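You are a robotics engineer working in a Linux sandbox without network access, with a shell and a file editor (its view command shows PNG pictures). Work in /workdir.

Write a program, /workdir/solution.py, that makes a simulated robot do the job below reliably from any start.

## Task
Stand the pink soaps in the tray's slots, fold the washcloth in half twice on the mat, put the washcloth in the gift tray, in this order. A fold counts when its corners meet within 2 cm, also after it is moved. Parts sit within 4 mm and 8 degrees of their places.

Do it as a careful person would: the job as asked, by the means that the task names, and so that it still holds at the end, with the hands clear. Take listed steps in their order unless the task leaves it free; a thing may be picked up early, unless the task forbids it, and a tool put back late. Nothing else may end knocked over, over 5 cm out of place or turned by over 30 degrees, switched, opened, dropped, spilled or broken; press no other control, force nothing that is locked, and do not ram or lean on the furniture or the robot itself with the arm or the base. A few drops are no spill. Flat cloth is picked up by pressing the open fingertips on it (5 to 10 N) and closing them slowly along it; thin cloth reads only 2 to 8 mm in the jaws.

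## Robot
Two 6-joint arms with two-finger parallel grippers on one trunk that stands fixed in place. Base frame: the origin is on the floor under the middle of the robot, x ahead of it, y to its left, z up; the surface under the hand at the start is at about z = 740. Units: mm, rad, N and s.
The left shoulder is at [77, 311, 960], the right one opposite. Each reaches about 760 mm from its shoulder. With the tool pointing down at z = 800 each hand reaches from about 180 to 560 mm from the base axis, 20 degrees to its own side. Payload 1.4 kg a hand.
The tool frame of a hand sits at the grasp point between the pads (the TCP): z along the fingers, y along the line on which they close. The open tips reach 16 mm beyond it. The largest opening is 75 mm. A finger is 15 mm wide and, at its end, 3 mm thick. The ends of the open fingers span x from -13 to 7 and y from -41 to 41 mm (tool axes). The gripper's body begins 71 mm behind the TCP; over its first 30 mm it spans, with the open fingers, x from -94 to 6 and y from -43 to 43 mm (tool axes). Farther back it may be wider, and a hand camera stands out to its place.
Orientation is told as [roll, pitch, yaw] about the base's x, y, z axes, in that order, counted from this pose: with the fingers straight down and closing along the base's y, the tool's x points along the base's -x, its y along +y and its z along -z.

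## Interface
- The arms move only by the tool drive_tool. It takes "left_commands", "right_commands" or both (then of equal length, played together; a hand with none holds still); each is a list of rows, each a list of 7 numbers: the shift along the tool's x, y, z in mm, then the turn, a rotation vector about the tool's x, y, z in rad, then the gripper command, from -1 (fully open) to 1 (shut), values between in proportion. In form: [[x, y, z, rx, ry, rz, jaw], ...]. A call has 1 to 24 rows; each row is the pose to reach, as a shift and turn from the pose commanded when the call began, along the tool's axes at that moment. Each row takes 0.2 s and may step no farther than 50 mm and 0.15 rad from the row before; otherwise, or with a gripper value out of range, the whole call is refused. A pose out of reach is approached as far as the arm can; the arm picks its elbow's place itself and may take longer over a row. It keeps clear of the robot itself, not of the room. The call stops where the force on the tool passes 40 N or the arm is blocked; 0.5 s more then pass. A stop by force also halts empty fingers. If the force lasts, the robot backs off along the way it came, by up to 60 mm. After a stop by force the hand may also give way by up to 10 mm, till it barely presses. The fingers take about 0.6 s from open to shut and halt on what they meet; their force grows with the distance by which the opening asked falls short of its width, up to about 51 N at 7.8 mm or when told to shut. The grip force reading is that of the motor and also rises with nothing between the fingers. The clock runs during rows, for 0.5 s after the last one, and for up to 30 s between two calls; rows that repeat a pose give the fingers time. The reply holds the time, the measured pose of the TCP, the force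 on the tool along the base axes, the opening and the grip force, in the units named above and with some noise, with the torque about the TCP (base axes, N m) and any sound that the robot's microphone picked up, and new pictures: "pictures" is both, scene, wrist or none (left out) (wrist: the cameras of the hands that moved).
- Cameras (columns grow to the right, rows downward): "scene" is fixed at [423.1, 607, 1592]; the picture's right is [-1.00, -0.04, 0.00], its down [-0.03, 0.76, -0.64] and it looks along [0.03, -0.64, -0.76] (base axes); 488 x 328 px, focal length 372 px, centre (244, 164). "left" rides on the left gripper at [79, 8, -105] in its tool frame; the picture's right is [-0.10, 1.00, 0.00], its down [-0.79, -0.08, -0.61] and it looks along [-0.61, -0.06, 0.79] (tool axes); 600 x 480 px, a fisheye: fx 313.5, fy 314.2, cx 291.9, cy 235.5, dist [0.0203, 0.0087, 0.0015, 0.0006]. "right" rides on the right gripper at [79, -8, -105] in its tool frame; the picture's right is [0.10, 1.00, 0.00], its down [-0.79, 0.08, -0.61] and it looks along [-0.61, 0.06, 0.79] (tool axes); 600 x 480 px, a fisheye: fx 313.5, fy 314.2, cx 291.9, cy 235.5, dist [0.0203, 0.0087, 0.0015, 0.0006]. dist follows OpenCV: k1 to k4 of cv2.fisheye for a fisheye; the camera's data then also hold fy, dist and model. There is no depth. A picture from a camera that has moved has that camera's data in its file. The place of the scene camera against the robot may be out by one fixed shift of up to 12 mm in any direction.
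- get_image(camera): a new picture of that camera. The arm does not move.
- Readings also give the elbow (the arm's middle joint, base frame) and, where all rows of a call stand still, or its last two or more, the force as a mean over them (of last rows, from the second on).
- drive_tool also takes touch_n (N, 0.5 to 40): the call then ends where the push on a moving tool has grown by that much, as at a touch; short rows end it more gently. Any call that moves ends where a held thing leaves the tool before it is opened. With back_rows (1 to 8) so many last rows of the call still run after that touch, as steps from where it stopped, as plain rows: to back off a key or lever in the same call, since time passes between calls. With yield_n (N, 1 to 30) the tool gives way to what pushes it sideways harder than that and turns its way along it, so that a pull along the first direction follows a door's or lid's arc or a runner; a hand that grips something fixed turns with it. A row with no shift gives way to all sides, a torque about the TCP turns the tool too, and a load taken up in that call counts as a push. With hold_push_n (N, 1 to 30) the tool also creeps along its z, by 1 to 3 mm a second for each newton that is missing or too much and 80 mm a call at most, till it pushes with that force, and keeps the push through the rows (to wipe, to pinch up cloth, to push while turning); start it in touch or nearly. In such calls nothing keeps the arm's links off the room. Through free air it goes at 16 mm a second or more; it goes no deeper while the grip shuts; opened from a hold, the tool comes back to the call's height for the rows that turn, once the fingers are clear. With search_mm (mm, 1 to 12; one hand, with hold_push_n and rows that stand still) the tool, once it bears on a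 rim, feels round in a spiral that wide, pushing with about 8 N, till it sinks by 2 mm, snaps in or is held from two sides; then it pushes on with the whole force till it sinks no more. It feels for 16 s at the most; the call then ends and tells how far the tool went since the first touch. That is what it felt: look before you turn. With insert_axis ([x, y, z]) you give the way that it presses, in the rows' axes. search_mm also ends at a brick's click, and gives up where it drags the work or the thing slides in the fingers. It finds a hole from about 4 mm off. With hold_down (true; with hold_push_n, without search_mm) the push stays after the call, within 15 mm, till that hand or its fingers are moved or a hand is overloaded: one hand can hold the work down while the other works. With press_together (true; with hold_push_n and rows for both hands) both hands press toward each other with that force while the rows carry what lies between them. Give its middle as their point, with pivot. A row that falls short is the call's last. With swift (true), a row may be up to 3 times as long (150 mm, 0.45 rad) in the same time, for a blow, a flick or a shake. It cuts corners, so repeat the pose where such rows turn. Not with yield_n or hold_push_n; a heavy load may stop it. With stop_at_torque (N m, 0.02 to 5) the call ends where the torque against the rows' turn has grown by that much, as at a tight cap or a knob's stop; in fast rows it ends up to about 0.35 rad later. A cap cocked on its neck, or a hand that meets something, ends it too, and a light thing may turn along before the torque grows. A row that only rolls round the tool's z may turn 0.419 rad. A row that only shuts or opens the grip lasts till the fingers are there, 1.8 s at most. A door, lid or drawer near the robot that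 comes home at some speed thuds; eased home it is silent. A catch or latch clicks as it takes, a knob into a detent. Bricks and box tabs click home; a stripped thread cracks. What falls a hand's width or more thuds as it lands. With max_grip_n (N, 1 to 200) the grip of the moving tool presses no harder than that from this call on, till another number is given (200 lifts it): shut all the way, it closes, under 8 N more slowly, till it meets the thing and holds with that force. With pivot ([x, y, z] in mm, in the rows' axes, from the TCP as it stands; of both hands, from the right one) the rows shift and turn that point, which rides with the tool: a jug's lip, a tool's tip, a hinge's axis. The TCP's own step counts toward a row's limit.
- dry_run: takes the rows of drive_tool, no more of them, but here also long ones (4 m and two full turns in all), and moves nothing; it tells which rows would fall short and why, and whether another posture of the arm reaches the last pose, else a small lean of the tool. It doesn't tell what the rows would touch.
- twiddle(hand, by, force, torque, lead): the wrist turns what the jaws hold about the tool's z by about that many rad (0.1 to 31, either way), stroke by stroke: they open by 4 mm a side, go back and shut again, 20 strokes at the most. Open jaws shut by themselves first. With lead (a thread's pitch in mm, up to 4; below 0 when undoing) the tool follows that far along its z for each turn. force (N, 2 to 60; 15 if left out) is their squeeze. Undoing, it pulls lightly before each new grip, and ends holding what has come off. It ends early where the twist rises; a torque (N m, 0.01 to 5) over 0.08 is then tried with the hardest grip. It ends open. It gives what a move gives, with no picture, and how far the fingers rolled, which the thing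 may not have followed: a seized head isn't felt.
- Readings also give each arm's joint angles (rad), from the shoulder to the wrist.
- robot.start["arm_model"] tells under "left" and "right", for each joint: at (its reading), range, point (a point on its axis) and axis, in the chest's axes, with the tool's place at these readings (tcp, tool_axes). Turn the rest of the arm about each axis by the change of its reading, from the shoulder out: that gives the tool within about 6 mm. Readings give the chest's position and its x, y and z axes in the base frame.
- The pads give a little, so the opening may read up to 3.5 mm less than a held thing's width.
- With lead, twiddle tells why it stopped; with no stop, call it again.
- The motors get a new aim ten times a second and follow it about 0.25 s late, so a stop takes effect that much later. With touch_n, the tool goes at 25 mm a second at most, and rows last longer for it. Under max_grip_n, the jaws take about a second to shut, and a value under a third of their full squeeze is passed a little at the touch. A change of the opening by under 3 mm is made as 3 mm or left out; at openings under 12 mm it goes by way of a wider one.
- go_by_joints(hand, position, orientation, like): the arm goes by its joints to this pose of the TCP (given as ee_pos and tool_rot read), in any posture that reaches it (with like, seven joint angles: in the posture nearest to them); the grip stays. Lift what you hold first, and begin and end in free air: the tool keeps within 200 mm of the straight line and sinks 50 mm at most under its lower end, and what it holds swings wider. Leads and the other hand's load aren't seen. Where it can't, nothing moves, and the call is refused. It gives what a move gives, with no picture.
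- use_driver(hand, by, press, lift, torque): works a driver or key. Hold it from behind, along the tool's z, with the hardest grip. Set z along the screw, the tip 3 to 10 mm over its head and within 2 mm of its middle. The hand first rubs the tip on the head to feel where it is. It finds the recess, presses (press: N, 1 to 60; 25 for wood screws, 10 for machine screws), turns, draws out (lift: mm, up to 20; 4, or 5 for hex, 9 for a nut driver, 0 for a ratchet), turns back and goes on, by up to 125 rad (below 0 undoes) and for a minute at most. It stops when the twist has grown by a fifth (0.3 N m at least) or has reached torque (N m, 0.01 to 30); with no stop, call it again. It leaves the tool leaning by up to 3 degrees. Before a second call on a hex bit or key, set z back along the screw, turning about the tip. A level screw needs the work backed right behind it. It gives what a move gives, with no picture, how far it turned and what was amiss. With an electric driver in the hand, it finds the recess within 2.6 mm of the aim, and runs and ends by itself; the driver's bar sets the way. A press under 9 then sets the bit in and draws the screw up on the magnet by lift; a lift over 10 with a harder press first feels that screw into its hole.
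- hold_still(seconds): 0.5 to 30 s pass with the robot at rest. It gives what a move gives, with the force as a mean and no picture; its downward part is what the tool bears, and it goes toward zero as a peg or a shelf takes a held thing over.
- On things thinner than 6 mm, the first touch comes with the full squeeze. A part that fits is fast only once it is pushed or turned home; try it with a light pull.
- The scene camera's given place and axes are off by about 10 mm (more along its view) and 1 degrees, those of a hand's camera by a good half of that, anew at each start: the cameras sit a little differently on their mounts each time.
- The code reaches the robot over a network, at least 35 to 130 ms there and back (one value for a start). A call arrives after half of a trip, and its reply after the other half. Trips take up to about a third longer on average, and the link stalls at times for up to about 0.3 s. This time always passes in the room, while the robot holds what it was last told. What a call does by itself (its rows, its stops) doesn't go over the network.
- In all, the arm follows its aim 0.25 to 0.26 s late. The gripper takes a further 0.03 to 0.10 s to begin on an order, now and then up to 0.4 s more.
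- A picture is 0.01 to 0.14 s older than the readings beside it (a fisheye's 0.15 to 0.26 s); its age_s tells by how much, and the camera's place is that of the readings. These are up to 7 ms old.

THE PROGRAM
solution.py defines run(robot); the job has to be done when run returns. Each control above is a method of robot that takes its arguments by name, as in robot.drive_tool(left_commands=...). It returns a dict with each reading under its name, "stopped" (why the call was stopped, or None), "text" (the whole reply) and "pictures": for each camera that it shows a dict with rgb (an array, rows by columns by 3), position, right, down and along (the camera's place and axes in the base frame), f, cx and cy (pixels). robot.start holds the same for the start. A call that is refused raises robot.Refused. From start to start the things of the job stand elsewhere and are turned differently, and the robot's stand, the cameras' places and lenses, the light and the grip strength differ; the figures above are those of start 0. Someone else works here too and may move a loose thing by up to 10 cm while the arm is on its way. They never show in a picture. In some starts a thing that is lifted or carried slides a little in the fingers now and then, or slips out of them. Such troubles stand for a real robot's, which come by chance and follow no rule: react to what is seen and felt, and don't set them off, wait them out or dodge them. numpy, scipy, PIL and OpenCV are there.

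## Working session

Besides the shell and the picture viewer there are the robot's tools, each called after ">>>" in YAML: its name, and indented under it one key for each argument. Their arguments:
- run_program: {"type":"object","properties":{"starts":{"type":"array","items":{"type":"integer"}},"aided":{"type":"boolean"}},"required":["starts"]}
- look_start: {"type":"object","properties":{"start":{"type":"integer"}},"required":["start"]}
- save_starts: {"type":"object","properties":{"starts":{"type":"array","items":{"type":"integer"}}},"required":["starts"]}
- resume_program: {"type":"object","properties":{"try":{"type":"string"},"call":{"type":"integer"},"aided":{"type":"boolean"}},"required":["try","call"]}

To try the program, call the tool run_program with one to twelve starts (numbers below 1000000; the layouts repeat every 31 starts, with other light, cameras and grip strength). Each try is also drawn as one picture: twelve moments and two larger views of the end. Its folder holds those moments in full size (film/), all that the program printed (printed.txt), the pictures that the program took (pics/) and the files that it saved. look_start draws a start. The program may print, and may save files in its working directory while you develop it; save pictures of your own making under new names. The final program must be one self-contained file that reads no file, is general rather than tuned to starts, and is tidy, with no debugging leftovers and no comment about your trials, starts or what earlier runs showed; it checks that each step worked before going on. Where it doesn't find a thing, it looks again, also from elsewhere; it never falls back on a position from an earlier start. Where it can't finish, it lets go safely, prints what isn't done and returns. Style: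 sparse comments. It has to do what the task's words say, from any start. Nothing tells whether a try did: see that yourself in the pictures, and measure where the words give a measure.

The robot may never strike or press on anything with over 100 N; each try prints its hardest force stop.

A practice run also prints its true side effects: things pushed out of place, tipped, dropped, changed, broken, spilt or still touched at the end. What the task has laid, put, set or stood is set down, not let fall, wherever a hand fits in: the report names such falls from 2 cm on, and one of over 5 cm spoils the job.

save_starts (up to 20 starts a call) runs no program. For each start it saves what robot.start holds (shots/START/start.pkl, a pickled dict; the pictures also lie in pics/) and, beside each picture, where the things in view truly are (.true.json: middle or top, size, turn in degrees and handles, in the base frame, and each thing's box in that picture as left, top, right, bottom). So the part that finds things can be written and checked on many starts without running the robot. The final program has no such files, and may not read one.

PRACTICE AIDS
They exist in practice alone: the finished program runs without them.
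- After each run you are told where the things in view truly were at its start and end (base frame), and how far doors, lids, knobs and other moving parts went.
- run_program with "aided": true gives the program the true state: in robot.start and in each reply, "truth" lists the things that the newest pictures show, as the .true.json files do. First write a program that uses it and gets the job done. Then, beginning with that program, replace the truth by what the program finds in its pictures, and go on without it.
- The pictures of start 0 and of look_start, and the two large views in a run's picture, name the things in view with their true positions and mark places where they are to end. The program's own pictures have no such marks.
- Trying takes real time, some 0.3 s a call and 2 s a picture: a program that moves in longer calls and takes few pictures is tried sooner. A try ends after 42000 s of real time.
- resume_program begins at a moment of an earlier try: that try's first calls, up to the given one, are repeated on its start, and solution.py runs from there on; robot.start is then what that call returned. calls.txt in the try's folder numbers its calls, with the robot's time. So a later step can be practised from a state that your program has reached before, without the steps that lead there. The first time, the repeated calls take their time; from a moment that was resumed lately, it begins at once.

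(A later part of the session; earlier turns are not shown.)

```bash
cd /workdir; cat src/f_cloth_plan.py; cat src/e_cloth_sight.py
```

```text
# ---------------------------------------------------------------- planning the hands' ways with the cloth

LEANS = np.radians(np.arange(-20, 61, 10))
FIRST_FOLD_OFFSET = 9.5
SECOND_FOLD_LANDING = 89.0
# The inner layer creeps out in the second fold; set back by this much at the end that is carried, it does so at both ends alike.
END_LEDGE = 11.0
# A narrow ledge along the open side shows where the bottom layer ends.
SIDE_LEDGE = 3.5


class Grip:
    """A way of taking cloth. The fingers are set down `opening` apart within a `tolerance`, press with `force` and shut on `layers`.

    With a tilt, the outer finger stands lower, on the mat, and sweeps the cloth's end up to the inner one.
    The hand may take so many `turns` about the vertical, and `stiffness` is the cost of twisting what it holds.
    The stops head from the inner finger to the outer one.
    """

    def __init__(self, opening, force, tilt, layers, tolerance, release=45, bracing=0.0, turns=2, stiffness=8.0):
        self.opening, self.force, self.tilt, self.layers, self.tolerance = opening, force, tilt, layers, tolerance
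        self.release, self.bracing = release, bracing
        self.turn, self.lean = np.array(list(itertools.product(np.arange(turns) * 2 * np.pi / turns, LEANS))).T
        twist, askew = np.abs(wrap(self.turn - self.turn[:, None])), np.abs(wrap(self.turn, np.pi))[:, None]
        self.change = stiffness * (3 * twist ** 2 + (self.lean - self.lean[:, None]) ** 2) + 2 * askew ** 2
        self.change[(twist > 1.7) | (askew > 0.6)] = np.inf

    def postures(self, stops):
        """For each way of holding the hand, the stops as rows of x, y, z, yaw, lean and roll."""
        x, y, z, closing = np.moveaxis(stops, -1, 0)[..., None, :]
        turn, lean = self.turn[:, None], self.lean[:, None]
        return np.stack(np.broadcast_arrays(x, y, z, closing + turn - np.pi / 2, lean, -self.tilt * np.cos(turn)), -1)

    def opened(self, row, width):
        """The row from which the fingers, at that width, shut onto the given one."""
        if not self.tilt:
            return row
        return row + np.r_[direction(self.outward(row)) * (max(width, 8) / 2 - 4), np.sin(self.tilt) * max(width, 8) / 2, 0, 0, 0]

    @staticmethod
    def outward(row):
        return row[3] - np.sign(row[5]) * np.pi / 2

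    def slide(self, arm, row):
        """How far the fingers are, sideways, from where they would shut onto a row."""
        return at_height(arm.tip - to_world(fingers_at(self.opened(row, arm.width)), FINGERTIP), 0)

    def snag(self, mat, stops):
        """From 0 to 1, how likely the outer finger is to run into the mat's edge."""
        def inset(reach):
            points = stops[..., :3] + reach * np.concatenate([direction(stops[..., 3]), 0 * stops[..., :1]], -1)
            return MAT_HALF - np.abs(to_local(mat, points)[..., :2]).max(-1)

        return np.clip(np.minimum(18 - inset(self.opening - 4), 22 + inset(4)) / 15, 0, 1) ** 2


CORNER_GRIP = Grip(50, 7, 0.1, 1, 6, bracing=0.3, turns=12, stiffness=0.12)
EDGE_GRIP = Grip(45, 7, 0.0, 1, 1.0)
END_GRIP = Grip(62, 6, 0.14, 2, 8, release=40, bracing=0.45)
STACK_GRIP = Grip(75, 9, 0.2, 4, 8, release=62)
STROKE = Grip(30, 3, 0.0, 2, 20)


def fingers_at(rows):
    """The tool's poses with the lowest edge of the shut fingertips at these rows."""
    R = rot_z(rows[..., 3]) @ rot_x(rows[..., 5]) @ rot_y(-rows[..., 4]) @ TOOL_DOWN
    return rows[..., :3] - turned(R, FINGERTIP) + 7.5 * np.abs(R[..., 2:, 0]) * UP, R


def raised(row, by):
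    return row + np.r_[by * UP, 0, 0, 0]


def in_between(rows, count=4):
    marks = np.linspace(0, len(rows) - 1, count * (len(rows) - 1) + 1)
    return np.array([np.interp(marks, np.arange(len(rows)), column) for column in rows.T]).T


class Task:
    """What one hand is to do: take the cloth and lift it through some stops, then lead it through others."""

    def __init__(self, arm, grip, take, lead):
        self.arm, self.grip, self.start = arm, grip, take[..., 0, :]
        self.take, self.lead = grip.postures(take), grip.postures(lead)
        self.take_costs, self.lead_costs = self.strain(self.take), self.strain(self.lead)

    def strain(self, rows):
        margin = self.arm.margin(fingers_at(rows)).min(-1)
        return np.where(margin > 0.06, 0.5 * self.grip.lean ** 2 + 4 * np.maximum(0.35 - margin, 0), np.inf)

    def cost(self):
        return ((self.take_costs[..., :, None] + self.grip.change).min(-2) + self.lead_costs).min(-1)

    def routes(self, rig, things, count):
        """The easiest routes that are in reach and clear of things: cost, rows and joint angles."""
        arm, grip, found = self.arm, self.grip, []
        costs = self.take_costs[:, None] + grip.change + self.lead_costs
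        for _ in range(12 * count):
            take, lead = np.unravel_index(costs.argmin(), costs.shape)
            if len(found) == count or costs[take, lead] > 6:
                break
            rows = np.vstack([self.take[take], self.lead[lead]])
            bearing = np.unwrap(heading(rows[:, :2] - arm_base(arm.side)[:2]))
            rows[:, 3] = bearing + wrap(rows[:, 3] - bearing)
            start = grip.opened(rows[0], grip.opening)
            q = arm.joints(fingers_at(np.vstack([raised(start, 70), start, in_between(rows), raised(rows[-1], 70)])))
            fine = joint_margin(q) > 0.03
            if fine.all():
                centres, radii = arm.body(q, grip.opening)
                fine = rig.room((centres + np.where(radii > 0, 0, 18)[:, None] * UP, radii), things) > 4
                fine &= rig.room((centres, radii), things, floor=0) > 4
            if fine.all():
                found.append((costs[take, lead], rows, q))
                costs[np.ix_(grip.turn == grip.turn[take], grip.turn == grip.turn[lead])] += 0.3
            if not fine[:2].all():
                costs[take] = np.inf
            if not fine[-4:].all():
                costs[:, lead] = np.inf
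            costs[take, lead] = np.inf
        return found


def joint_cost(tasks):
    """The cost of two hands' tasks, with what it costs where one hand is in the other arm's way."""
    cost = sum(task.cost() for task in tasks)
    for mine, other in (tasks, tasks[::-1]):
        base = arm_base(other.arm.side)[:2]
        for rows in ("take", "lead"):
            hand, reach = (getattr(task, rows)[..., 0, :, :2] - base for task in (mine, other))
            along = np.clip((hand * reach).sum(-1) / (reach * reach).sum(-1), 0, 1)
            cost = cost + np.maximum(190 - norm(hand - along[..., None] * reach).min(-1), 0) / 40
    return cost


def plan_tasks(rig, tasks, things):
    """The easiest routes for one hand or for two at once: their cost and each arm's rows; None if there are none."""
    choices = [task.routes(rig, things, 1 if len(tasks) == 1 else 8) for task in tasks]
    for choice in sorted(itertools.product(*choices), key=lambda routes: sum(route[0] for route in routes)):
        joints = {task.arm: route[2] for task, route in zip(tasks, choice)}
        if rig.gap({**{arm: rig.rest_joints(arm) for arm in rig.arms}, **joints}).min() > 22:
            return sum(route[0] for route in choice), {task.arm: route[1] for task, route in zip(tasks, choice)}
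    return None


def cheapest(count, options, costs):
    order = np.argsort(costs)[:count]
    return options[order], costs[order]


def best_plan(rig, options, costs, tasks_for, things, tries=25):
    """Of the cheapest options, the first that the hands can carry out: its cost, itself and their rows; None if none."""
    for index in np.argsort(costs)[:tries]:
        plan = plan_tasks(rig, tasks_for(options[index]), things) if np.isfinite(costs[index]) else None
        if plan:
            note('  plan', getattr(options[index], 'name', options[index]), 'cost', costs[index], plan[0], [(a.name, np.degrees(r[[0, -1], 3:5]).round().tolist()) for a, r in plan[1].items()])  #dev
            return costs[index], options[index], plan[1]
    return None


def corner_stops(corner, lift):
    place, inward, _ = corner
    return placed([*place, inward, 1], [[30, 0, 0, np.pi], [30, 0, lift, np.pi]])


def spreading(arm, corner, flat, hand):
    """A corner's way while the cloth is hung up by two and laid out along the frame's x axis.

    The cloth turns over unless the frame is of the given hand.
    """
    way = [(-125, 110, 280), (-105, 110, 225), (-35, 110, 145), (60, 116, 65), (115, 124, 28), (115, 124, 12)]
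    lead = placed(flat, [(x, arm.side * y, z, arm.side * np.pi / 4) for x, y, z in way])
    lead[..., 3] += np.pi * (np.asarray(flat)[..., 3:] != hand)
    return Task(arm, CORNER_GRIP, corner_stops(corner, 110), lead)


def dragging(arm, corner, frame, lift):
    """The way of a part of the cloth by which one hand draws the rest along the frame's x axis."""
    way = [(130 - lift, lift), (140 - 0.5 * lift, 0.5 * lift), (150, 14)]
    return Task(arm, CORNER_GRIP, corner_stops(corner, min(lift, 110)), placed(frame, [(x, 0, z, 0) for x, z in way]))


def first_fold(arm, flat, half, width=2 * CLOTH_HALF):
    """Lifted by the ends of its middle line, the cloth hangs doubled; it is laid along the frame's x axis."""
    x, y = -FIRST_FOLD_OFFSET, arm.side * (CLOTH_HALF - 18)
    take = placed(flat, [(x, arm.side * (width / 2 - 18), 0, 0), (x, y, 150, 0)])
    way = [(-60, 150), (-50, 115), (-20, 90), (30, 50), (54, 12)]
    return Task(arm, EDGE_GRIP, take, placed(half, [(along, y, z, 0) for along, z in way]))


def second_fold(arm, half):
    """The end on the frame's y axis is carried over in an arc onto the other."""
    arc = [(4 + 86 * np.cos(t), 86 * np.sin(t)) for t in np.radians([25, 55, 90, 125, 150])]
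    stops = placed(half, [(-8, y, z, np.pi / 2) for y, z in [(CLOTH_HALF - 44, 0)] + arc + [(-SECOND_FOLD_LANDING, 26)]])
    return Task(arm, END_GRIP, stops[..., :2, :], stops[..., 2:, :])


def into_tray(arm, quarter, bed, z):
    """The stack hangs from the end with its corners, which is on the frame's -y side, and is laid into the tray."""
    take = placed(quarter, [(-13, y, height, -np.pi / 2) for y, height in ((-12, 0), (-6, 50), (14, 150))])
    lead = placed(bed, [(-13, y, height, -np.pi / 2) for y, height in ((55, 147), (45, 100), (15, 60), (-20, 25), (-20, 8))], z)
    return Task(arm, STACK_GRIP, take, lead)



# ---------------------------------------------------------------- seeing the cloth
# A frame of the cloth is [x, y, heading, hand]; hand is 1, or -1 where its y axis is mirrored.
# A stop of the fingers is [x, y, z, the heading along which they close].

CLOTH_HALF = 137.75
FLAT, HALF, QUARTER = CLOTH_HALF * np.array([[1, 1], [0.5, 1], [0.5, 0.5]])
LAYER = 6.0
HEM = 1.0


def direction(angle):
    return np.stack([np.cos(angle), np.sin(angle)], -1)


def placed(frames, stops, z=MAT_Z):
    """Stops that are given in the cloth's frame, in the base frame; for one frame or many."""
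    x, y, turn, hand = np.moveaxis(np.asarray(frames, float), -1, 0)[..., None]
    a, b, height, closing = np.asarray(stops, float).T
    c, s = np.cos(turn), np.sin(turn)
    return np.stack(np.broadcast_arrays(x + c * a - s * hand * b, y + s * a + c * hand * b, z + height, turn + hand * closing), -1)


def moved(frames, along=0.0, across=0.0, turn=0.0, hand=1):
    """Frames shifted along their own axes, turned and mirrored."""
    stop = placed(frames, [[along, across, 0, turn]])[..., 0, :]
    return np.stack([stop[..., 0], stop[..., 1], stop[..., 3], np.asarray(frames)[..., 3] * hand], -1)


def in_frame(frame, points):
    out = direction(frame[2])
    return (points - frame[:2]) @ np.array([out, frame[3] * out[::-1] * [-1, 1]]).T


def rim(half, step=8.0, inset=10.0):
    """Stops round a rectangle, heading out of it; and for each the side that it is on."""
    stops = []
    for side in range(4):
        out, reach, span = direction(side * np.pi / 2), half[side % 2], half[1 - side % 2] - inset
        stops += [[*(reach * out + t * out[::-1] * [-1, 1]), 0, side * np.pi / 2] for t in np.linspace(-span, span, int(2 * span / step) + 1)]
    return np.array(stops), np.round(np.array(stops)[:, 3] / (np.pi / 2)).astype(int)


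def edges_across(view, points):
    """For strips of points that run out of the cloth: the index at which its top layer ends, and at which all of it does."""
    seen = ndimage.minimum_filter1d(view.look_up(view.open, points).min(-1) > 0.9, 13)
    cloth = view.look_up(view.yellow(), points).mean(-1) > 0.5
    slope = ndimage.gaussian_filter1d(view.look_up(np.log(view.grey + 2), points).mean(-1), 2.0, order=1)
    sharp = np.abs(slope - ndimage.median_filter(slope, (1, 41))) * seen
    peaks = (sharp > max(0.007, 7 * np.median(sharp))) & (sharp == ndimage.maximum_filter1d(sharp, 9))
    found = np.full((len(points), 2), np.nan)
    for ends, rims, inside, visible in zip(found, peaks, cloth, seen):
        outer = np.argmax(~inside & visible) - 4
        if outer > 20 and visible[outer - 20:outer].all():
            ends[:] = min([*np.nonzero(rims)[0], outer]), outer
    return found


def line_start(along, across):
    """Where the straight line begins that most of these points lie on."""
    known = np.isfinite(across)
    if known.mean() < 0.5:
        raise Surprise("a corner of the washcloth can't be made out")
    slopes = np.linspace(-0.25, 0.25, 51)[:, None]
    starts = across[known] - slopes * along[known]
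    middles = np.median(starts, axis=1, keepdims=True)
    return middles[np.argmin(np.minimum(np.abs(starts - middles), 1.5).mean(1) + 2 * np.abs(slopes[:, 0])), 0]


def corner_layers(view, frame, corner, z):
    """From a view straight down on a corner of the cloth: where in the frame its top layer ends, and where all layers do."""
    out, across = np.sign(corner), np.arange(-48, 30, 0.25)
    top, outer = np.array(corner, float), np.array(corner, float)
    for first in (30, 9):
        along = first + np.arange(0, 40, 4.0)
        for k in (0, 1):
            inward = along[:, None, None] + np.arange(-4, 4.1, 0.5)
            strips = np.broadcast_arrays(corner[k] + out[k] * across[:, None], top[1 - k] - out[1 - k] * inward)[::1 - 2 * k]
            points = placed(frame, np.stack([*strips, 0 * strips[0], 0 * strips[0]], -1).reshape(-1, 4), z)[:, :3]
            ends = across[0] + 0.25 * edges_across(view, points.reshape(*strips[0].shape, 3))
            top[k], outer[k] = (corner[k] + out[k] * (line_start(along, end) - HEM) for end in ends.T)
    return top, outer


class Outline:
    """The cloth as seen from above in some views, at the height of its edges."""

    def __init__(self, views, near, z):
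        self.grid, self.z = Grid(near, np.array([320, 320]), 1.25), z
        points = self.grid.points(z)
        seen = np.array([view.look_up(view.open, points) for view in views]) > 0.99
        share = np.where(seen, [view.look_up(view.yellow(), points) for view in views], 1).min(0) * seen.any(0)
        labels, count = ndimage.label(cv2.morphologyEx((share > 0.5).astype(np.uint8), cv2.MORPH_OPEN, disc(2)))
        if count == 0:
            raise Surprise("the washcloth was not found")
        self.mask = ndimage.binary_fill_holes(labels == np.bincount(labels.ravel())[1:].argmax() + 1)
        self.depth = ndimage.distance_transform_edt(self.mask) * self.grid.step
        self.area = self.mask.sum() * self.grid.step ** 2
        self.centre = self.grid.xy[self.mask].mean(0)
        contour = max(cv2.findContours(self.mask.astype(np.uint8), cv2.RETR_EXTERNAL, cv2.CHAIN_APPROX_NONE)[0], key=len)[:, 0, ::-1]
        self.whole = ndimage.minimum_filter(seen.any(0), 7, mode="constant")[tuple(contour.T)].mean() > 0.99
        contour = ndimage.gaussian_filter1d(self.grid.place(contour), 1.5, axis=0, mode="wrap")
        length = np.r_[0, np.cumsum(norm(np.diff(contour, axis=0)))]
        self.contour = np.array([np.interp(np.arange(0, length[-1]), length, axis) for axis in contour.T]).T

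    def beyond(self, stops, reach=30.0):
        """How far beyond each stop, along its heading, the cloth ends."""
        steps = np.arange(0.25 - reach, reach, 0.5)[:, None]
        return 0.5 * self.grid.read(self.mask, stops[:, None, :2] + steps * direction(stops[:, 3])[:, None]).sum(1) - reach

    def fit(self, frame, stops):
        """The frame in which the stops lie on the outline, and how far that is from each."""
        slopes = np.c_[direction(stops[:, 3]), stops[:, 0] * np.sin(stops[:, 3]) - stops[:, 1] * np.cos(stops[:, 3])]
        for scale in (20, 10, 5, 3, 2, 2):
            miss = self.beyond(placed(frame, stops))
            weights = 1 / np.sqrt(1 + (miss / scale) ** 2)
            frame = moved(frame, *np.linalg.lstsq(slopes * weights[:, None], miss * weights, rcond=1e-4)[0])
        return frame, self.beyond(placed(frame, stops))

    def extremes(self):
        """The four points of the outline that span the most."""
        hull = cv2.convexHull(self.contour[::3].astype(np.float32))[:, 0]
        spans = hull - hull[:, None]
        areas = spans[:, :, None, 0] * spans[:, None, :, 1] - spans[:, :, None, 1] * spans[:, None, :, 0]
        i, j = np.unravel_index(np.ptp(areas, axis=2).argmax(), areas.shape[:2])
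        return hull[[i, j, areas[i, j].argmax(), areas[i, j].argmin()]]

    def flat_frame(self, laid):
        """If the cloth is smooth from the edge that trailed to its middle: the frame with that line for its y axis, and its length."""
        stops = rim(FLAT, 4, 8)[0]
        stops = stops[stops[:, 0] < 30]
        frame = self.fit(np.r_[self.centre, laid[2:]], stops)[0]
        ends, worst = [], 0
        for sign in (1, -1):
            own, miss = self.fit(frame, stops[sign * stops[:, 1] > 85])
            ends.append(placed(own, [[0, sign * CLOTH_HALF, 0, 0]])[0, :2])
            worst = max(worst, np.percentile(np.abs(miss), 90), 30 * abs(wrap(own[2] - frame[2])))
            note('  flat?', own, np.percentile(np.abs(miss), [50, 90, 100]), placed(own, [[-CLOTH_HALF, sign * CLOTH_HALF, 0, 0]])[0, :2])  #dev
        note('  flat?', worst, norm(ends[0] - ends[1]) - 2 * CLOTH_HALF, self.area / (2 * CLOTH_HALF) ** 2)  #dev
        if worst < 3.5 and abs(norm(ends[0] - ends[1]) - 2 * CLOTH_HALF) < 14 and self.area > 3.3 * CLOTH_HALF ** 2:
            return np.r_[np.mean(ends, axis=0), heading(ends[0] - ends[1]) - laid[3] * np.pi / 2, laid[3]], norm(ends[0] - ends[1])
        return None

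    def folded_frame(self, guess, half, creases):
        """The frame of a folded cloth that lies about as guessed, laid along its creases; and how far each side is off."""
        stops, side = rim(half, 5, 22)
        frame = np.r_[self.centre, guess[2:]]
        for _ in range(2):
            frame = self.fit(frame, stops[np.isin(side, creases)])[0]
            miss = self.beyond(placed(frame, stops))
            off = np.array([np.median(miss[side == k]) for k in range(4)])
        note('  folded?', frame, off, [np.percentile(miss[side == k], [5, 95]).round().tolist() for k in range(4)])  #dev
        return frame, off

    def corners(self):
        """What may be corners of the cloth: place, heading into the cloth and doubt, the likeliest first."""
        def chord(first, last):
            return np.roll(self.contour, -last, axis=0) - np.roll(self.contour, -first, axis=0)

        def between(a, b):
            return np.abs(wrap(heading(a) - heading(b)))

        ahead, behind = unit(chord(6, 26)), unit(chord(-6, -26))
        inward = unit(ahead + behind)
        bend = sum(between(chord(6 * s, 20 * s), chord(20 * s, 42 * s)) for s in (1, -1))
        blunt = np.abs(between(chord(0, 9), chord(0, -9)) - between(ahead, behind))
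        doubt = 2 * np.abs(between(ahead, behind) - np.pi / 2) + 0.7 * bend + 1.5 * blunt
        doubt += np.minimum(norm(self.contour[:, None] - self.extremes()).min(1) / 30, 1)
        doubt[self.grid.read(self.depth, self.contour + 25 * inward) < 8] = np.inf
        best = np.nonzero((doubt == ndimage.minimum_filter1d(doubt, 61, mode="wrap")) & (doubt < 4.0))[0]
        return [(self.contour[i], heading(inward[i]), doubt[i]) for i in best[np.argsort(doubt[best])]]

    def agrees_with(self, view):
        """Whether a later view shows the cloth in the same place."""
        points = self.grid.points(self.z)
        there = (self.depth > 8) & view.sees(points)
        return there.sum() < 300 or view.look_up(np.maximum(view.yellow(), 1 - view.lit), points)[there].mean() > 0.93
```

```bash
cd /workdir; cat src/c_robot.py
```

```text
# ---------------------------------------------------------------- the arms

JOINT_LAG = np.array([3.7, 12.0, 5.5, 4.0, 4.5, 5.5]) * 1e-3
JOINT_STIFFNESS = np.array([80, 80, 80, 15, 10, 10]) * 1e3
OPEN_TIPS = np.array([[5.7, -39.0, 13.5], [5.7, 39.0, 13.5]])
FINGERTIP = np.array([0.0, 0.0, FINGER_REACH])
# An arm's errors: shift and turn of its base, joint offsets, shift and turn of its camera, play of its first joint.
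ERROR_SIGMAS = np.r_[12, 6, 4, [0.012] * 3, 0.01, 0.02, 0.02, 0.05, 0.015, 0.04, [6] * 3, [0.009] * 3, 0.003]
# A finger's section at its tip and at its root: z, its ends in x, its thickness.
FINGER_SECTIONS = np.array([[FINGER_REACH, -8, 7, 3], [-68, -70, 7, 16]])
HAND_BALLS = np.array([[x, y, -82, 16] for x in (-82, -44, -6) for y in (-38, 0, 38)]
                      + [[-44, 0, -118, 36], [-44, 0, -160, 36]]
                      + [[x, 0, -122, 10] for x in (15, 35, 55)] + [[88, 0, -118, 22]], float)
MOUNTING_PLATE = Box((np.array([45.0, 0.0, 863.0]), np.eye(3)), [115, 385, 32])
LINE_OF_SIGHT = unit([-0.33, 0.0, 0.94])


def pose_of(vector):
    return vector[:3], rot(vector[3:6])


def finger_points(opening, count=8):
    """Points along the edges of the two fingers."""
    z, back, front, thick = np.linspace(*FINGER_SECTIONS, count).T
    return np.array([np.c_[np.concatenate([back, front] * 2), sign * (opening / 2 + np.r_[0 * z, 0 * z, thick, thick]), np.tile(z, 4)]
                     for sign in (-1, 1)])


class Arm:
    """One arm. Joint angles are as the motors read them, poses are where the hand truly is.

    The joints are soft, so the command (aim) leads the wanted angles (goal) by what friction holds
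    back (way), by a learnt correction (trim) and by what it takes to press on something (push).
    """

    def __init__(self, name, start):
        self.name, self.side = name, SIDE[name]
        self.errors = np.zeros(len(ERROR_SIGMAS))
        self.way = np.zeros(6)
        self.white = self.hidden = self.tips = None
        self.load = np.zeros((0, 3))
        self.mounts = []
        self.read(start)
        self.restart()
        self.jaw = self.width

    def read(self, reply):
        q = np.delete(reply[self.name + "_joint angles"], 2)
        roll, pitch, yaw = reply[self.name + "_tool_rot"]
        (p, R), points, axes = chain(self.side, q)
        miss = np.r_[reply[self.name + "_ee_pos"] - p, rotvec(rot_z(yaw) @ rot_y(pitch) @ rot_x(roll) @ TOOL_DOWN @ R.T)]
        weight = np.repeat([1 / 0.1, 1 / 0.0015], 3)
        J = np.vstack([np.cross(axes, p - points).T, axes.T]) * weight[:, None]
        self.q = q + np.linalg.solve(J.T @ J + np.eye(6) / 0.0008 ** 2, J.T @ (miss * weight))
        self.width = reply[self.name + "_width"]
        self.force = np.array(reply.get(self.name + "_mean force", reply[self.name + "_force"]), float)

    def restart(self):
        """After a stop the robot's command is where the hand has got to."""
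        self.goal, self.aim = self.q, chain(self.side, self.q)[0]
        self.trim, self.push, self.checks = np.zeros(6), np.zeros(3), 0

    def check_aim(self):
        """In free air the readings tell where the command must be."""
        told = chain(self.side, self.q + JOINT_LAG * self.way)[0]
        self.checks = self.checks + 1 if norm(told[0] - self.aim[0]) < 20 else 0
        self.aim = blend(self.aim, told, max(1 / (self.checks + 1), 0.15))

    def base_error(self):
        shift, turn = pose_of(self.errors)
        return arm_base(self.side) + shift - turn @ arm_base(self.side), turn

    def offsets(self, way):
        return self.errors[6:12] + np.r_[self.errors[18] * way, np.zeros(5)]

    def pose_at(self, q, way=0.0):
        return compose(self.base_error(), chain(self.side, q + self.offsets(way))[0])

    @property
    def pose(self):
        return self.pose_at(self.q, self.way[0])

    @property
    def target(self):
        return self.pose_at(self.goal, self.way[0])

    @property
    def tip(self):
        return to_world(self.pose, FINGERTIP)

    def joints(self, pose, way=0.0):
        return solve_joints(self.side, compose(inverse(self.base_error()), pose)) - self.offsets(way)

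    def margin(self, pose):
        return joint_margin(self.joints(pose))

    def body(self, q, opening=None, load=None):
        """Balls that cover the arm, the hand, its camera and its load: centres and radii."""
        tool, joints, axes = chain(self.side, q + self.offsets(0))
        ends = np.moveaxis(joints, -2, 0)
        links = [a + t * (b - a) for a, b, n in zip(ends[1:], ends[2:], (3, 6, 2)) for t in np.linspace(0, 1, n + 1)[1:]]
        links.append(ends[4] + 52 * self.side * axes[..., 4, :])
        fingers = finger_points(self.width if opening is None else opening).reshape(-1, 3)
        hand = np.vstack([HAND_BALLS[:, :3], fingers, self.load if load is None else load])
        centres = np.concatenate([np.stack(links, -2), carried(tool, hand)], -2)
        radii = np.r_[[45] * 3, [38] * 9, HAND_BALLS[:, 3], np.zeros(len(hand) - len(HAND_BALLS))]
        return to_world(self.base_error(), centres), radii

    def mount(self):
        shifts, turns = zip(*self.mounts)
        return np.mean(shifts, axis=0), rot(np.mean([rotvec(R @ turns[0].T) for R in turns], axis=0)) @ turns[0]

    def eye(self):
        """The camera's pose in the tool's frame."""
        return compose(self.mount(), pose_of(self.errors[12:18]))

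    def camera_pose(self, given, q, way):
        on_tool = compose(inverse(chain(self.side, q)[0]), given)
        return compose(self.pose_at(q, way), compose(on_tool, pose_of(self.errors[12:18])))

    def error_twists(self, camera, q, way, about):
        """How a point that rides with the camera moves with each of the arm's errors."""
        _, points, axes = chain(self.side, q + self.offsets(way))
        joints = [twist(a, p, about) for a, p in zip(axes, points)]
        base = frame_twists((arm_base(self.side), np.eye(3)), about)
        return np.array(base + joints + frame_twists(camera, about) + [way * joints[0]]).T

    def lead_to(self, q, jaw, push):
        """The command that leads on to these joint angles: a pose and an opening."""
        self.way = np.clip(self.way + (q - self.goal) / 0.0015, -1, 1)
        self.goal, self.jaw, self.push = q, jaw, push
        tool, points, axes = chain(self.side, q)
        torque = np.cross(axes, to_world(tool, FINGERTIP) - points) @ push
        self.aim = chain(self.side, q + JOINT_LAG * self.way + self.trim + torque / JOINT_STIFFNESS)[0]
        return self.aim, jaw


def drive_row(origin, pose, opening):
    p, R = compose(inverse(origin), pose)
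    return [*p, *rotvec(R), float(np.clip(1 - 2 * opening / FULL_OPENING, -1, 1))]


def rows_needed(a, b):
    return int(max(norm(b[0] - a[0]) / 48, norm(rotvec(b[1] @ a[1].T)) / 0.125)) + 1


def pace(paths, step):
    """Resample joint paths of equal length into rows of at most step mm that ease in and out."""
    effort = 1e-6
    for arm, path in paths.items():
        p, R = chain(arm.side, path)[0]
        turn = np.maximum(np.linalg.norm(np.diff(R, axis=0), axis=(1, 2)) / np.sqrt(2), np.abs(np.diff(path, axis=0)).max(1))
        effort = np.maximum(effort, np.maximum(norm(np.diff(p, axis=0)) / step, turn / min(0.11, 0.006 * step)))
    done = np.r_[0, np.cumsum(effort)]
    speeds = np.ones(int(np.ceil(done[-1] + (1.0 if done[-1] > 0.5 else 0))))
    speeds[[0, -1]] = 0.5
    marks = np.cumsum(speeds) / speeds.sum() * done[-1]
    return {arm: np.array([np.interp(marks, done, joint) for joint in path.T]).T for arm, path in paths.items()}


class Rig:
    """The robot's two arms and three cameras, and what they have to keep clear of."""

    def __init__(self, robot):
        self.robot = robot
        self.left, self.right = self.arms = [Arm(name, robot.start) for name in SIDE]
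        self.mat, self.looks = None, 0
        self.scene_pose = given_pose(self.picture("scene"))
        self.scene_white = None
        for arm in self.arms:
            arm.mounts.append(compose(inverse(chain(arm.side, arm.q)[0]), given_pose(self.picture(arm.name))))

    def other(self, arm):
        return self.left if arm is self.right else self.right

    def room(self, body, things=(), floor=MAT_Z):
        """How far a body keeps from the walls, the robot's plate, a level floor and some things."""
        centres, radii = body
        gaps = [centres[..., 2] - floor] + [thing.gap(centres) for thing in (MOUNTING_PLATE, *things)]
        if self.mat is not None:
            local = to_local(self.mat, centres)
            gaps += [local[..., 1] - BENCH_RIGHT, BENCH_BACK - local[..., 0]]
        return (np.min(gaps, axis=0) - radii).min(-1)

    def gap(self, joints):
        """The room between the two arms at these joint angles; an arm that isn't named stays where it is."""
        (a, first), (b, second) = (arm.body(joints.get(arm, arm.q)) for arm in self.arms)
        some = (first > 0) | (np.arange(len(first)) % 8 == 3), (second > 0) | (np.arange(len(second)) % 8 == 3)
        apart = norm(a[..., some[0], None, :] - b[..., None, some[1], :])
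        return (apart - np.maximum(first[some[0], None], 8) - np.maximum(second[some[1]], 8)).min((-1, -2))

    def call(self, control, **arguments):
        reply = getattr(self.robot, control)(**arguments)
        _T['n'] += 1; _T['t'] = reply.get('time_s', _T['t']); _T['truth'] = reply.get('truth') or _T.get('truth')  #dev
        if reply['stopped'] or 'reach' in reply['text'] or 'sound' in reply['text'] or 'heard' in reply['text']: note('  !', [l for l in reply['text'].split('\n') if not l.startswith(('left_', 'right_', 'chest', 'time', 'left joints', 'right joints'))])  #dev
        if "left_ee_pos" in reply:
            for arm in self.arms:
                arm.read(reply)
        return reply

    def play(self, paths, jaws=None, pushes=None, **options):
        """Play rows of joint angles. Openings and pushes are given for each row, or reached evenly. False if stopped."""
        count = len(next(iter(paths.values())))
        stops = {}
        for arm, path in paths.items():
            jaw, push = (jaws or {}).get(arm, arm.jaw), np.asarray((pushes or {}).get(arm, arm.push), float)
            stops[arm] = [(arm.aim, arm.jaw), *map(arm.lead_to, path, jaw if np.ndim(jaw) else np.linspace(arm.jaw, jaw, count + 1)[1:],
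                                                   push if push.ndim > 1 else np.linspace(arm.push, push, count + 1)[1:])]
        splits = np.max([[rows_needed(a[0], b[0]) for a, b in zip(own, own[1:])] for own in stops.values()], axis=0)
        stops = {arm: own[:1] + [(blend(a[0], b[0], (k + 1) / n), b[1]) for a, b, n in zip(own, own[1:], splits) for k in range(n)]
                 for arm, own in stops.items()}
        for part in np.array_split(np.arange(splits.sum()), np.ceil(splits.sum() / 24)):
            commands = {arm.name + "_commands": [drive_row(own[part[0]][0], *own[i + 1]) for i in part] for arm, own in stops.items()}
            if self.call("drive_tool", **commands, **options)["stopped"]:
                for arm in paths:
                    arm.restart()
                return False
        return True

    def stay(self, arms, rows, jaws=None, pushes=None, **options):
        return self.play({arm: [arm.goal] * rows for arm in arms}, jaws, pushes, **options)

    def path_through(self, arm, poses):
        """Joint angles along straight lines from the hand's target through some poses."""
        stops = [arm.target] + list(poses)
        dense = [blend(a, b, t) for a, b in zip(stops, stops[1:]) for t in np.linspace(0, 1, 9)[1:]]
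        path, way = [arm.goal], arm.way[0]
        for pose in dense:
            way = np.clip(way + (arm.joints(pose, way)[0] - path[-1][0]) / 0.006, -1, 1)
            path.append(arm.joints(pose, way))
        if not joint_margin(np.array(path)).min() > -0.08:
            raise Trouble("a place is out of the %s arm's reach" % arm.name)

    def follow(self, routes, step=25.0, jaws=None, pushes=None, **options):
        """Move the hands in straight lines through lists of poses of equal length."""
        return self.play(pace({arm: self.path_through(arm, poses) for arm, poses in routes.items()}, step), jaws, pushes, **options)

    def settle(self, goals, tolerance=1.5, tries=3):
        """Come down onto poses, again and again from the same side, till the readings agree with them sideways."""
        for attempt in range(tries):
            paths = {}
            for arm, pose in goals.items():
                if attempt == 0 or self.miss(arm, pose) > tolerance:
                    q = arm.joints(pose, 1.0)
                    lift = arm.joints(shifted(pose, 14 * UP), 1.0) - q
                    back = np.where(np.nan_to_num(lift) > 0, 1, -1) * np.maximum(np.abs(np.nan_to_num(lift)), 0.014) * [0, 1, 1, 1, 1, 1] - [0.008, 0, 0, 0, 0, 0]
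                    if attempt:
                        arm.trim = np.clip(arm.trim + (q - arm.q) * (1.0 if attempt == 1 else 0.6), -0.04, 0.04)
                    start = pace({arm: np.array([arm.goal, q + back])}, 25.0)[arm]
                    paths[arm] = list(start) + [q + back * t for t in (1.0, 0.6, 0.25, 0.0)]
            if not paths:
                break
            count = max(map(len, paths.values()))
            self.play({arm: path[:1] * (count - len(path)) + path for arm, path in paths.items()})
            note('   settle', *[(np.r_[arm.pose[0] - pose[0], np.degrees(rotvec(arm.pose[1] @ pose[1].T))]) for arm, pose in goals.items()])  #dev

    def miss(self, arm, pose):
        return max(norm((arm.pose[0] - pose[0])[:2]), 60 * norm(rotvec(arm.pose[1] @ pose[1].T)))

    def swing(self, goals, jaws=None, floor=800.0):
        """Travel by the joints, bending the way till it clears the walls, the other arm and all that is lower than floor."""
        t = np.linspace(0, 1, 25)[:, None]
        paths = {arm: arm.goal + t * (q - arm.goal) for arm, q in goals.items()}
        bends = np.random.default_rng(0).normal(size=(400, 6)) * np.linspace(0, 0.55, 400)[:, None]
        for arm, straight in paths.items():
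            best = -np.inf
            for bend in bends:
                path = straight + np.sin(np.pi * t) * bend
                if joint_margin(path).min() >= min(0.0, joint_margin(straight).min()):
                    rooms = np.array([self.room(arm.body(path), floor=floor), self.gap({**paths, arm: path})])
                    wanted = np.minimum(np.minimum(rooms[:, :1] + 120 * t.T, rooms[:, -1:] + 120 * (1 - t.T)), 35)
                    if (rooms - wanted).min() > best:
                        best, chosen = (rooms - wanted).min(), path
                    if best > -3:
                        break
            if best < -3: note('  swing shortfall', arm.name, best)  #dev
            if best < -25:
                raise Trouble("the %s arm has no free way" % arm.name)
            paths[arm] = chosen
            arm.trim = np.zeros(6)
        if not self.play(pace(paths, 36.0), jaws, {arm: np.zeros(3) for arm in goals}):
            return False
        for arm in goals:
            arm.check_aim()
        return True

    def rest_joints(self, arm):
        yaw = 0.45 if arm is self.left else -0.1
        return solve_joints(arm.side, (arm_base(arm.side) + rot_z(yaw) @ [215, 0, 50], hand_turn(yaw, 0.15)))

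    def park(self, *arms):
        goals = {arm: self.rest_joints(arm) for arm in arms if np.abs(arm.q - self.rest_joints(arm)).max() > 0.1}
        if goals:
            self.swing(goals)

    def picture(self, camera):
        return self.call("get_image", camera=camera)["pictures"][camera]

    def view(self, arm):
        picture = self.picture(arm.name)
        pose = arm.camera_pose(given_pose(picture), arm.q, arm.way[0])
        view = View(picture, pose, arm.white, self.hidden_by_fingers(arm, picture))
        view.source = (picture, pose, arm.white, self.hidden_by_fingers(arm, picture))  #dev
        return view

    def look(self, arm, target, distance, count, radius=0.0):
        """Views from above of all within a radius of a point, at about that distance and from places well apart."""
        random = np.random.default_rng(self.looks)
        self.looks += 1
        yaw, lean, roll, reach, x, y = random.uniform([-np.pi, -0.4, -0.4, 0.8, -0.6, -0.6], [np.pi, 1.2, 0.4, 1.25, 0.6, 0.6], (6000, 6)).T
        R = hand_turn(yaw, lean) @ rot_x(roll)
        eye = target + radius * np.c_[x, y, 0 * x] - R @ LINE_OF_SIGHT * distance * reach[:, None]
        q = arm.joints((eye - R @ arm.eye()[0], R))
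        fine = joint_margin(q) > 0.1
        fine[fine] = (self.room(arm.body(q[fine], FULL_OPENING), floor=800) > 30) & (self.gap({arm: q[fine]}) > 40)
        ring = np.arange(12) * np.pi / 6
        rays = target + radius * np.c_[np.cos(ring), np.sin(ring), 0 * ring] - eye[fine, None]
        across, aside, ahead = np.moveaxis(unit(rays) @ R[fine], -1, 0)
        in_sight = (across < 0.03) & (np.abs(aside) < 0.62) & ((across > -0.5) | ((np.abs(aside) > 0.3) & (across > -0.62)))
        worth = in_sight * -unit(rays)[..., 2] * np.minimum(distance / norm(rays), 1) ** 0.5
        q, eye, seen, views = q[fine], eye[fine], np.zeros(len(ring)), []
        for _ in range(count if fine.any() else 0):
            apart = np.min([norm(eye - view.pose[0]) / distance for view in views] + [np.full(len(q), 0.6)], axis=0)
            need = 0.35 ** seen
            best = np.argmax(3 * worth @ need / need.sum() + (1 if radius else 2) * apart - 0.12 * norm(q - arm.q))
            self.swing({arm: q[best]}, {} if len(arm.load) else {arm: FULL_OPENING})
            seen += in_sight[best]
            views.append(self.view(arm))
        return views

    def look_from(self, arm, target, side, floor=785.0):
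        """A close view of a point, as nearly from a given side as the arm allows."""
        random = np.random.default_rng(0)
        yaw, lean, roll, distance, x, y = random.uniform([-np.pi, -0.8, -0.7, 150, -0.18, -0.35], [np.pi, 1.2, 0.7, 280, 0.18, 0.35], (30000, 6)).T
        R = hand_turn(yaw, lean) @ rot_x(roll)
        back = -turned(R, unit(LINE_OF_SIGHT + np.c_[x, y, 0 * x]))
        costs = norm(back - side) + distance / 700
        some = np.argsort(costs)[:2500]
        q = arm.joints((target + back[some] * distance[some, None] - R[some] @ arm.eye()[0], R[some]))
        fine = joint_margin(q) > 0.08
        fine[fine] = (self.room(arm.body(q[fine], FULL_OPENING), floor=floor) > 25) & (self.gap({arm: q[fine]}) > 40)
        if not fine.any():
            raise Surprise("the %s hand can't get a close view" % arm.name)
        self.swing({arm: q[fine][np.argmin(costs[some][fine] + 0.04 * norm(q[fine] - arm.q))]}, {arm: FULL_OPENING}, floor)
        return self.view(arm)

    def hidden_by_fingers(self, arm, picture):
        if arm.hidden is None:
            return None
        hidden = arm.hidden.astype(np.uint8)
        lens = View(picture, arm.eye(), arm.white)
        hidden[:int(lens.project([0, 0, -68])[1]) - 25] = 0
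        for points in filter(len, [*finger_points(max(arm.width, 0)), arm.load]):
            cv2.fillConvexPoly(hidden, cv2.convexHull(np.int32(lens.project(points))), 1)
        return cv2.dilate(hidden, disc(3)) > 0

    def scene_view(self):
        picture = self.picture("scene")
        view = View(picture, self.scene_pose, self.scene_white, self.hidden_by_arms(View(picture, self.scene_pose, 0)))
        view.source = (picture, self.scene_pose, self.scene_white, view.open < 0.5)  #dev
        return view

    def hidden_by_arms(self, view):
        hidden = np.zeros(view.grey.shape, np.uint8)
        for arm in self.arms:
            for centre, radius in zip(*arm.body(arm.q)):
                depth = to_local(view.pose, centre)[2]
                if depth > 100:
                    cv2.circle(hidden, tuple(map(int, view.project(centre))), int((radius + 14) * view.focal[0] / depth), 1, -1)
        return hidden > 0


# ---------------------------------------------------------------- calibration

class Survey:
    """Finds the arms' and cameras' errors, and the mat, from how the mat looks at various poses of the hands."""

    def __init__(self, rig):
        self.rig = rig
        self.sights = []
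        self.mat = self.first_mat = None

    def run(self):
        rig = self.rig
        rig.stay(rig.arms, 2, {arm: FULL_OPENING for arm in rig.arms})
        rig.park(*rig.arms)
        rig.mat = self.mat = self.first_mat = self.locate_mat()
        for arm in rig.arms:
            self.tour(arm)
            rig.park(arm)
        self.align_scene()
        rig.mat = self.mat

    def locate_mat(self):
        rig = self.rig
        fit = find_mat(rig.scene_view())
        for arm, yaw in itertools.product(rig.arms, (0.6, 0.0)):
            if fit is None:
                turn = -arm.side * yaw
                rig.swing({arm: solve_joints(arm.side, (arm_base(arm.side) + rot_z(turn) @ [300, 0, 70], hand_turn(turn, 0.15)))})
                fit = find_mat(rig.view(arm))
                rig.park(arm)
        if fit is None:
            raise Trouble("the mat was not found")
        return at_height(fit.pose[0], MAT_Z), rot_z(heading(fit.pose[1][:, 0]))

    def outlooks(self, arm, count):
        """Joint angles, as unlike as possible, at which the camera has the mat in sight; in the order of a short tour."""
        random = np.random.default_rng(0)
        options = []
        for _ in range(2500):
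            yaw, lean, roll, height = random.uniform([-2, -0.35, -0.45, 885], [2, 0.75, 0.45, 1010])
            R = hand_turn(yaw - 0.6 * arm.side, lean) @ rot_x(roll)
            aim = R @ LINE_OF_SIGHT
            eye = self.mat[0] + [*random.uniform(-50, 50, 2), 0] - aim * (height + (R @ arm.eye()[0])[2] - MAT_Z) / -aim[2]
            pose = eye - R @ arm.eye()[0], R
            q = arm.joints(pose)
            if joint_margin(q) > 0.12 and aim[2] < -0.6 and eye[2] > 900 and pose[0][0] > 240 and abs(q[5]) < 1.5 and q[0] > -0.3:
                if self.rig.room(arm.body(q), floor=800) > 45 and self.rig.gap({arm: q}) > 50:
                    options.append(q)
        if len(options) < count:
            raise Trouble("the %s hand can't get a view of the mat" % arm.name)
        options = np.array(options)
        chosen = [options[norm(options - np.median(options, axis=0)).argmin()]]
        while len(chosen) < count:
            chosen.append(options[norm((options[:, None] - chosen) * [1.5, 1, 1, 1, 1.5, 0.6]).min(1).argmax()])
        order, left = [chosen[0]], chosen[1:]
        while left:
            order.append(left.pop(int(np.argmin([np.abs(q - order[-1]).max() for q in left]))))
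        return order

    def tour(self, arm):
        rig, shots = self.rig, []
        for q in self.outlooks(arm, 9):
            rig.swing({arm: q}, floor=830)
            picture = rig.picture(arm.name)
            shots.append((picture, arm.q, arm.way[0]))
            arm.mounts.append(compose(inverse(chain(arm.side, arm.q)[0]), given_pose(picture)))
        keep('tour_' + arm.name, shots)  #dev
        self.digest(arm, shots)

    def digest(self, arm, shots):
        views = [View(picture, given_pose(picture)) for picture, _, _ in shots]
        arm.white = np.median([view.white for view in views], axis=0)
        arm.tips, gripper = fingertips([view.grey / view.level for view in views])
        arm.hidden = cv2.dilate(gripper.astype(np.uint8), disc(2)) > 0
        arm.lens = views[0]
        for reaches in (None, (12, 8, 5, 3, 3)):
            self.sights = [sight for sight in self.sights if sight[0] is not arm]
            for picture, q, way in shots:
                view = View(picture, arm.camera_pose(given_pose(picture), q, way), arm.white, arm.hidden)
                fit = find_mat(view) if reaches is None else Fit([view], mat_model, self.mat, [8, 8, 8, 0.03, 0.03, 0.03], reaches)
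                if fit is not None and fit.support >= 70 and norm(fit.pose[0] - self.mat[0]) < 90:
                    self.sights.append((arm, given_pose(picture), q, way, compose(inverse(view.pose), fit.pose), fit.information))
                if reaches is None and sum(sight[0] is arm for sight in self.sights) >= 4:
                    break
            if sum(sight[0] is arm for sight in self.sights) < 4:
                raise Trouble("the %s hand's camera doesn't show the mat" % arm.name)
            self.solve()
        note(arm.name, 'errors', arm.errors[:3], np.degrees(arm.errors[3:12]), arm.errors[12:15], np.degrees(arm.errors[15:]), 'misfits', np.array(self.misfits), 'mat', self.mat[0], np.degrees(heading(self.mat[1][:, 0])))  #dev

    def solve(self):
        arms, size = self.rig.arms, len(ERROR_SIGMAS)
        prior = np.r_[ERROR_SIGMAS, ERROR_SIGMAS, 30, 30, 0.05] ** -2
        for iteration in range(10):
            drift = np.r_[arms[0].errors, arms[1].errors, (self.mat[0] - self.first_mat[0])[:2], rotvec(self.mat[1] @ self.first_mat[1].T)[2]]
            H, b = np.diag(prior), prior * drift
            self.misfits = []  #dev
            for arm, given, q, way, relative, information in self.sights:
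                camera = arm.camera_pose(given, q, way)
                centre, R = compose(camera, relative)
                miss = np.r_[centre - self.mat[0], rotvec(R @ self.mat[1].T)]
                miss[5] = wrap(miss[5], np.pi / 2)
                shake = np.array(frame_twists(camera, centre)).T * np.repeat([0.35, 0.0008], 3)
                W = np.linalg.inv(shake @ shake.T + 0.4 ** 2 * np.linalg.inv(information + np.diag(np.repeat([1e-4, 1.0], 3))))
                self.misfits.append(np.sqrt(miss @ W @ miss))  #dev
                W = W / (1 + miss @ W @ miss / (16 + 1e4 * 0.2 ** iteration))
                J = np.zeros((6, len(prior)))
                J[:, arms.index(arm) * size + np.arange(size)] = arm.error_twists(camera, q, way, centre)
                J[[0, 1, 5], [-3, -2, -1]] = -1
                H, b = H + J.T @ W @ J, b + J.T @ W @ miss
            for index, arm in enumerate(arms):
                if arm.tips is not None:
                    miss = self.tip_miss(arm, np.zeros(6))
                    J = np.zeros((4, len(prior)))
                    J[:, index * size + np.arange(12, 18)] = np.array([self.tip_miss(arm, 1e-4 * e) - miss for e in np.eye(6)]).T / 1e-4
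                    weight = 0.3 / (1 + miss @ miss / (25 + 1e4 * 0.2 ** iteration))
                    H, b = H + weight * J.T @ J, b + weight * J.T @ miss
            step = -np.linalg.solve(H, b)
            for index, arm in enumerate(arms):
                arm.errors = arm.errors + step[index * size:(index + 1) * size]
            self.mat = self.mat[0] + [*step[-3:-1], 0], rot_z(step[-1]) @ self.mat[1]

    def tip_miss(self, arm, change):
        arm.lens.pose = compose(arm.mount(), pose_of(arm.errors[12:18] + change))
        return (arm.lens.project(OPEN_TIPS) - arm.tips).ravel()

    def align_scene(self):
        view = self.rig.scene_view()
        fit = find_mat(view)
        self.rig.scene_white = view.white
        if fit is not None and norm(fit.pose[0] - self.mat[0]) < 90:
            self.rig.scene_pose = compose(self.mat, compose(inverse(fit.pose), view.pose))
```

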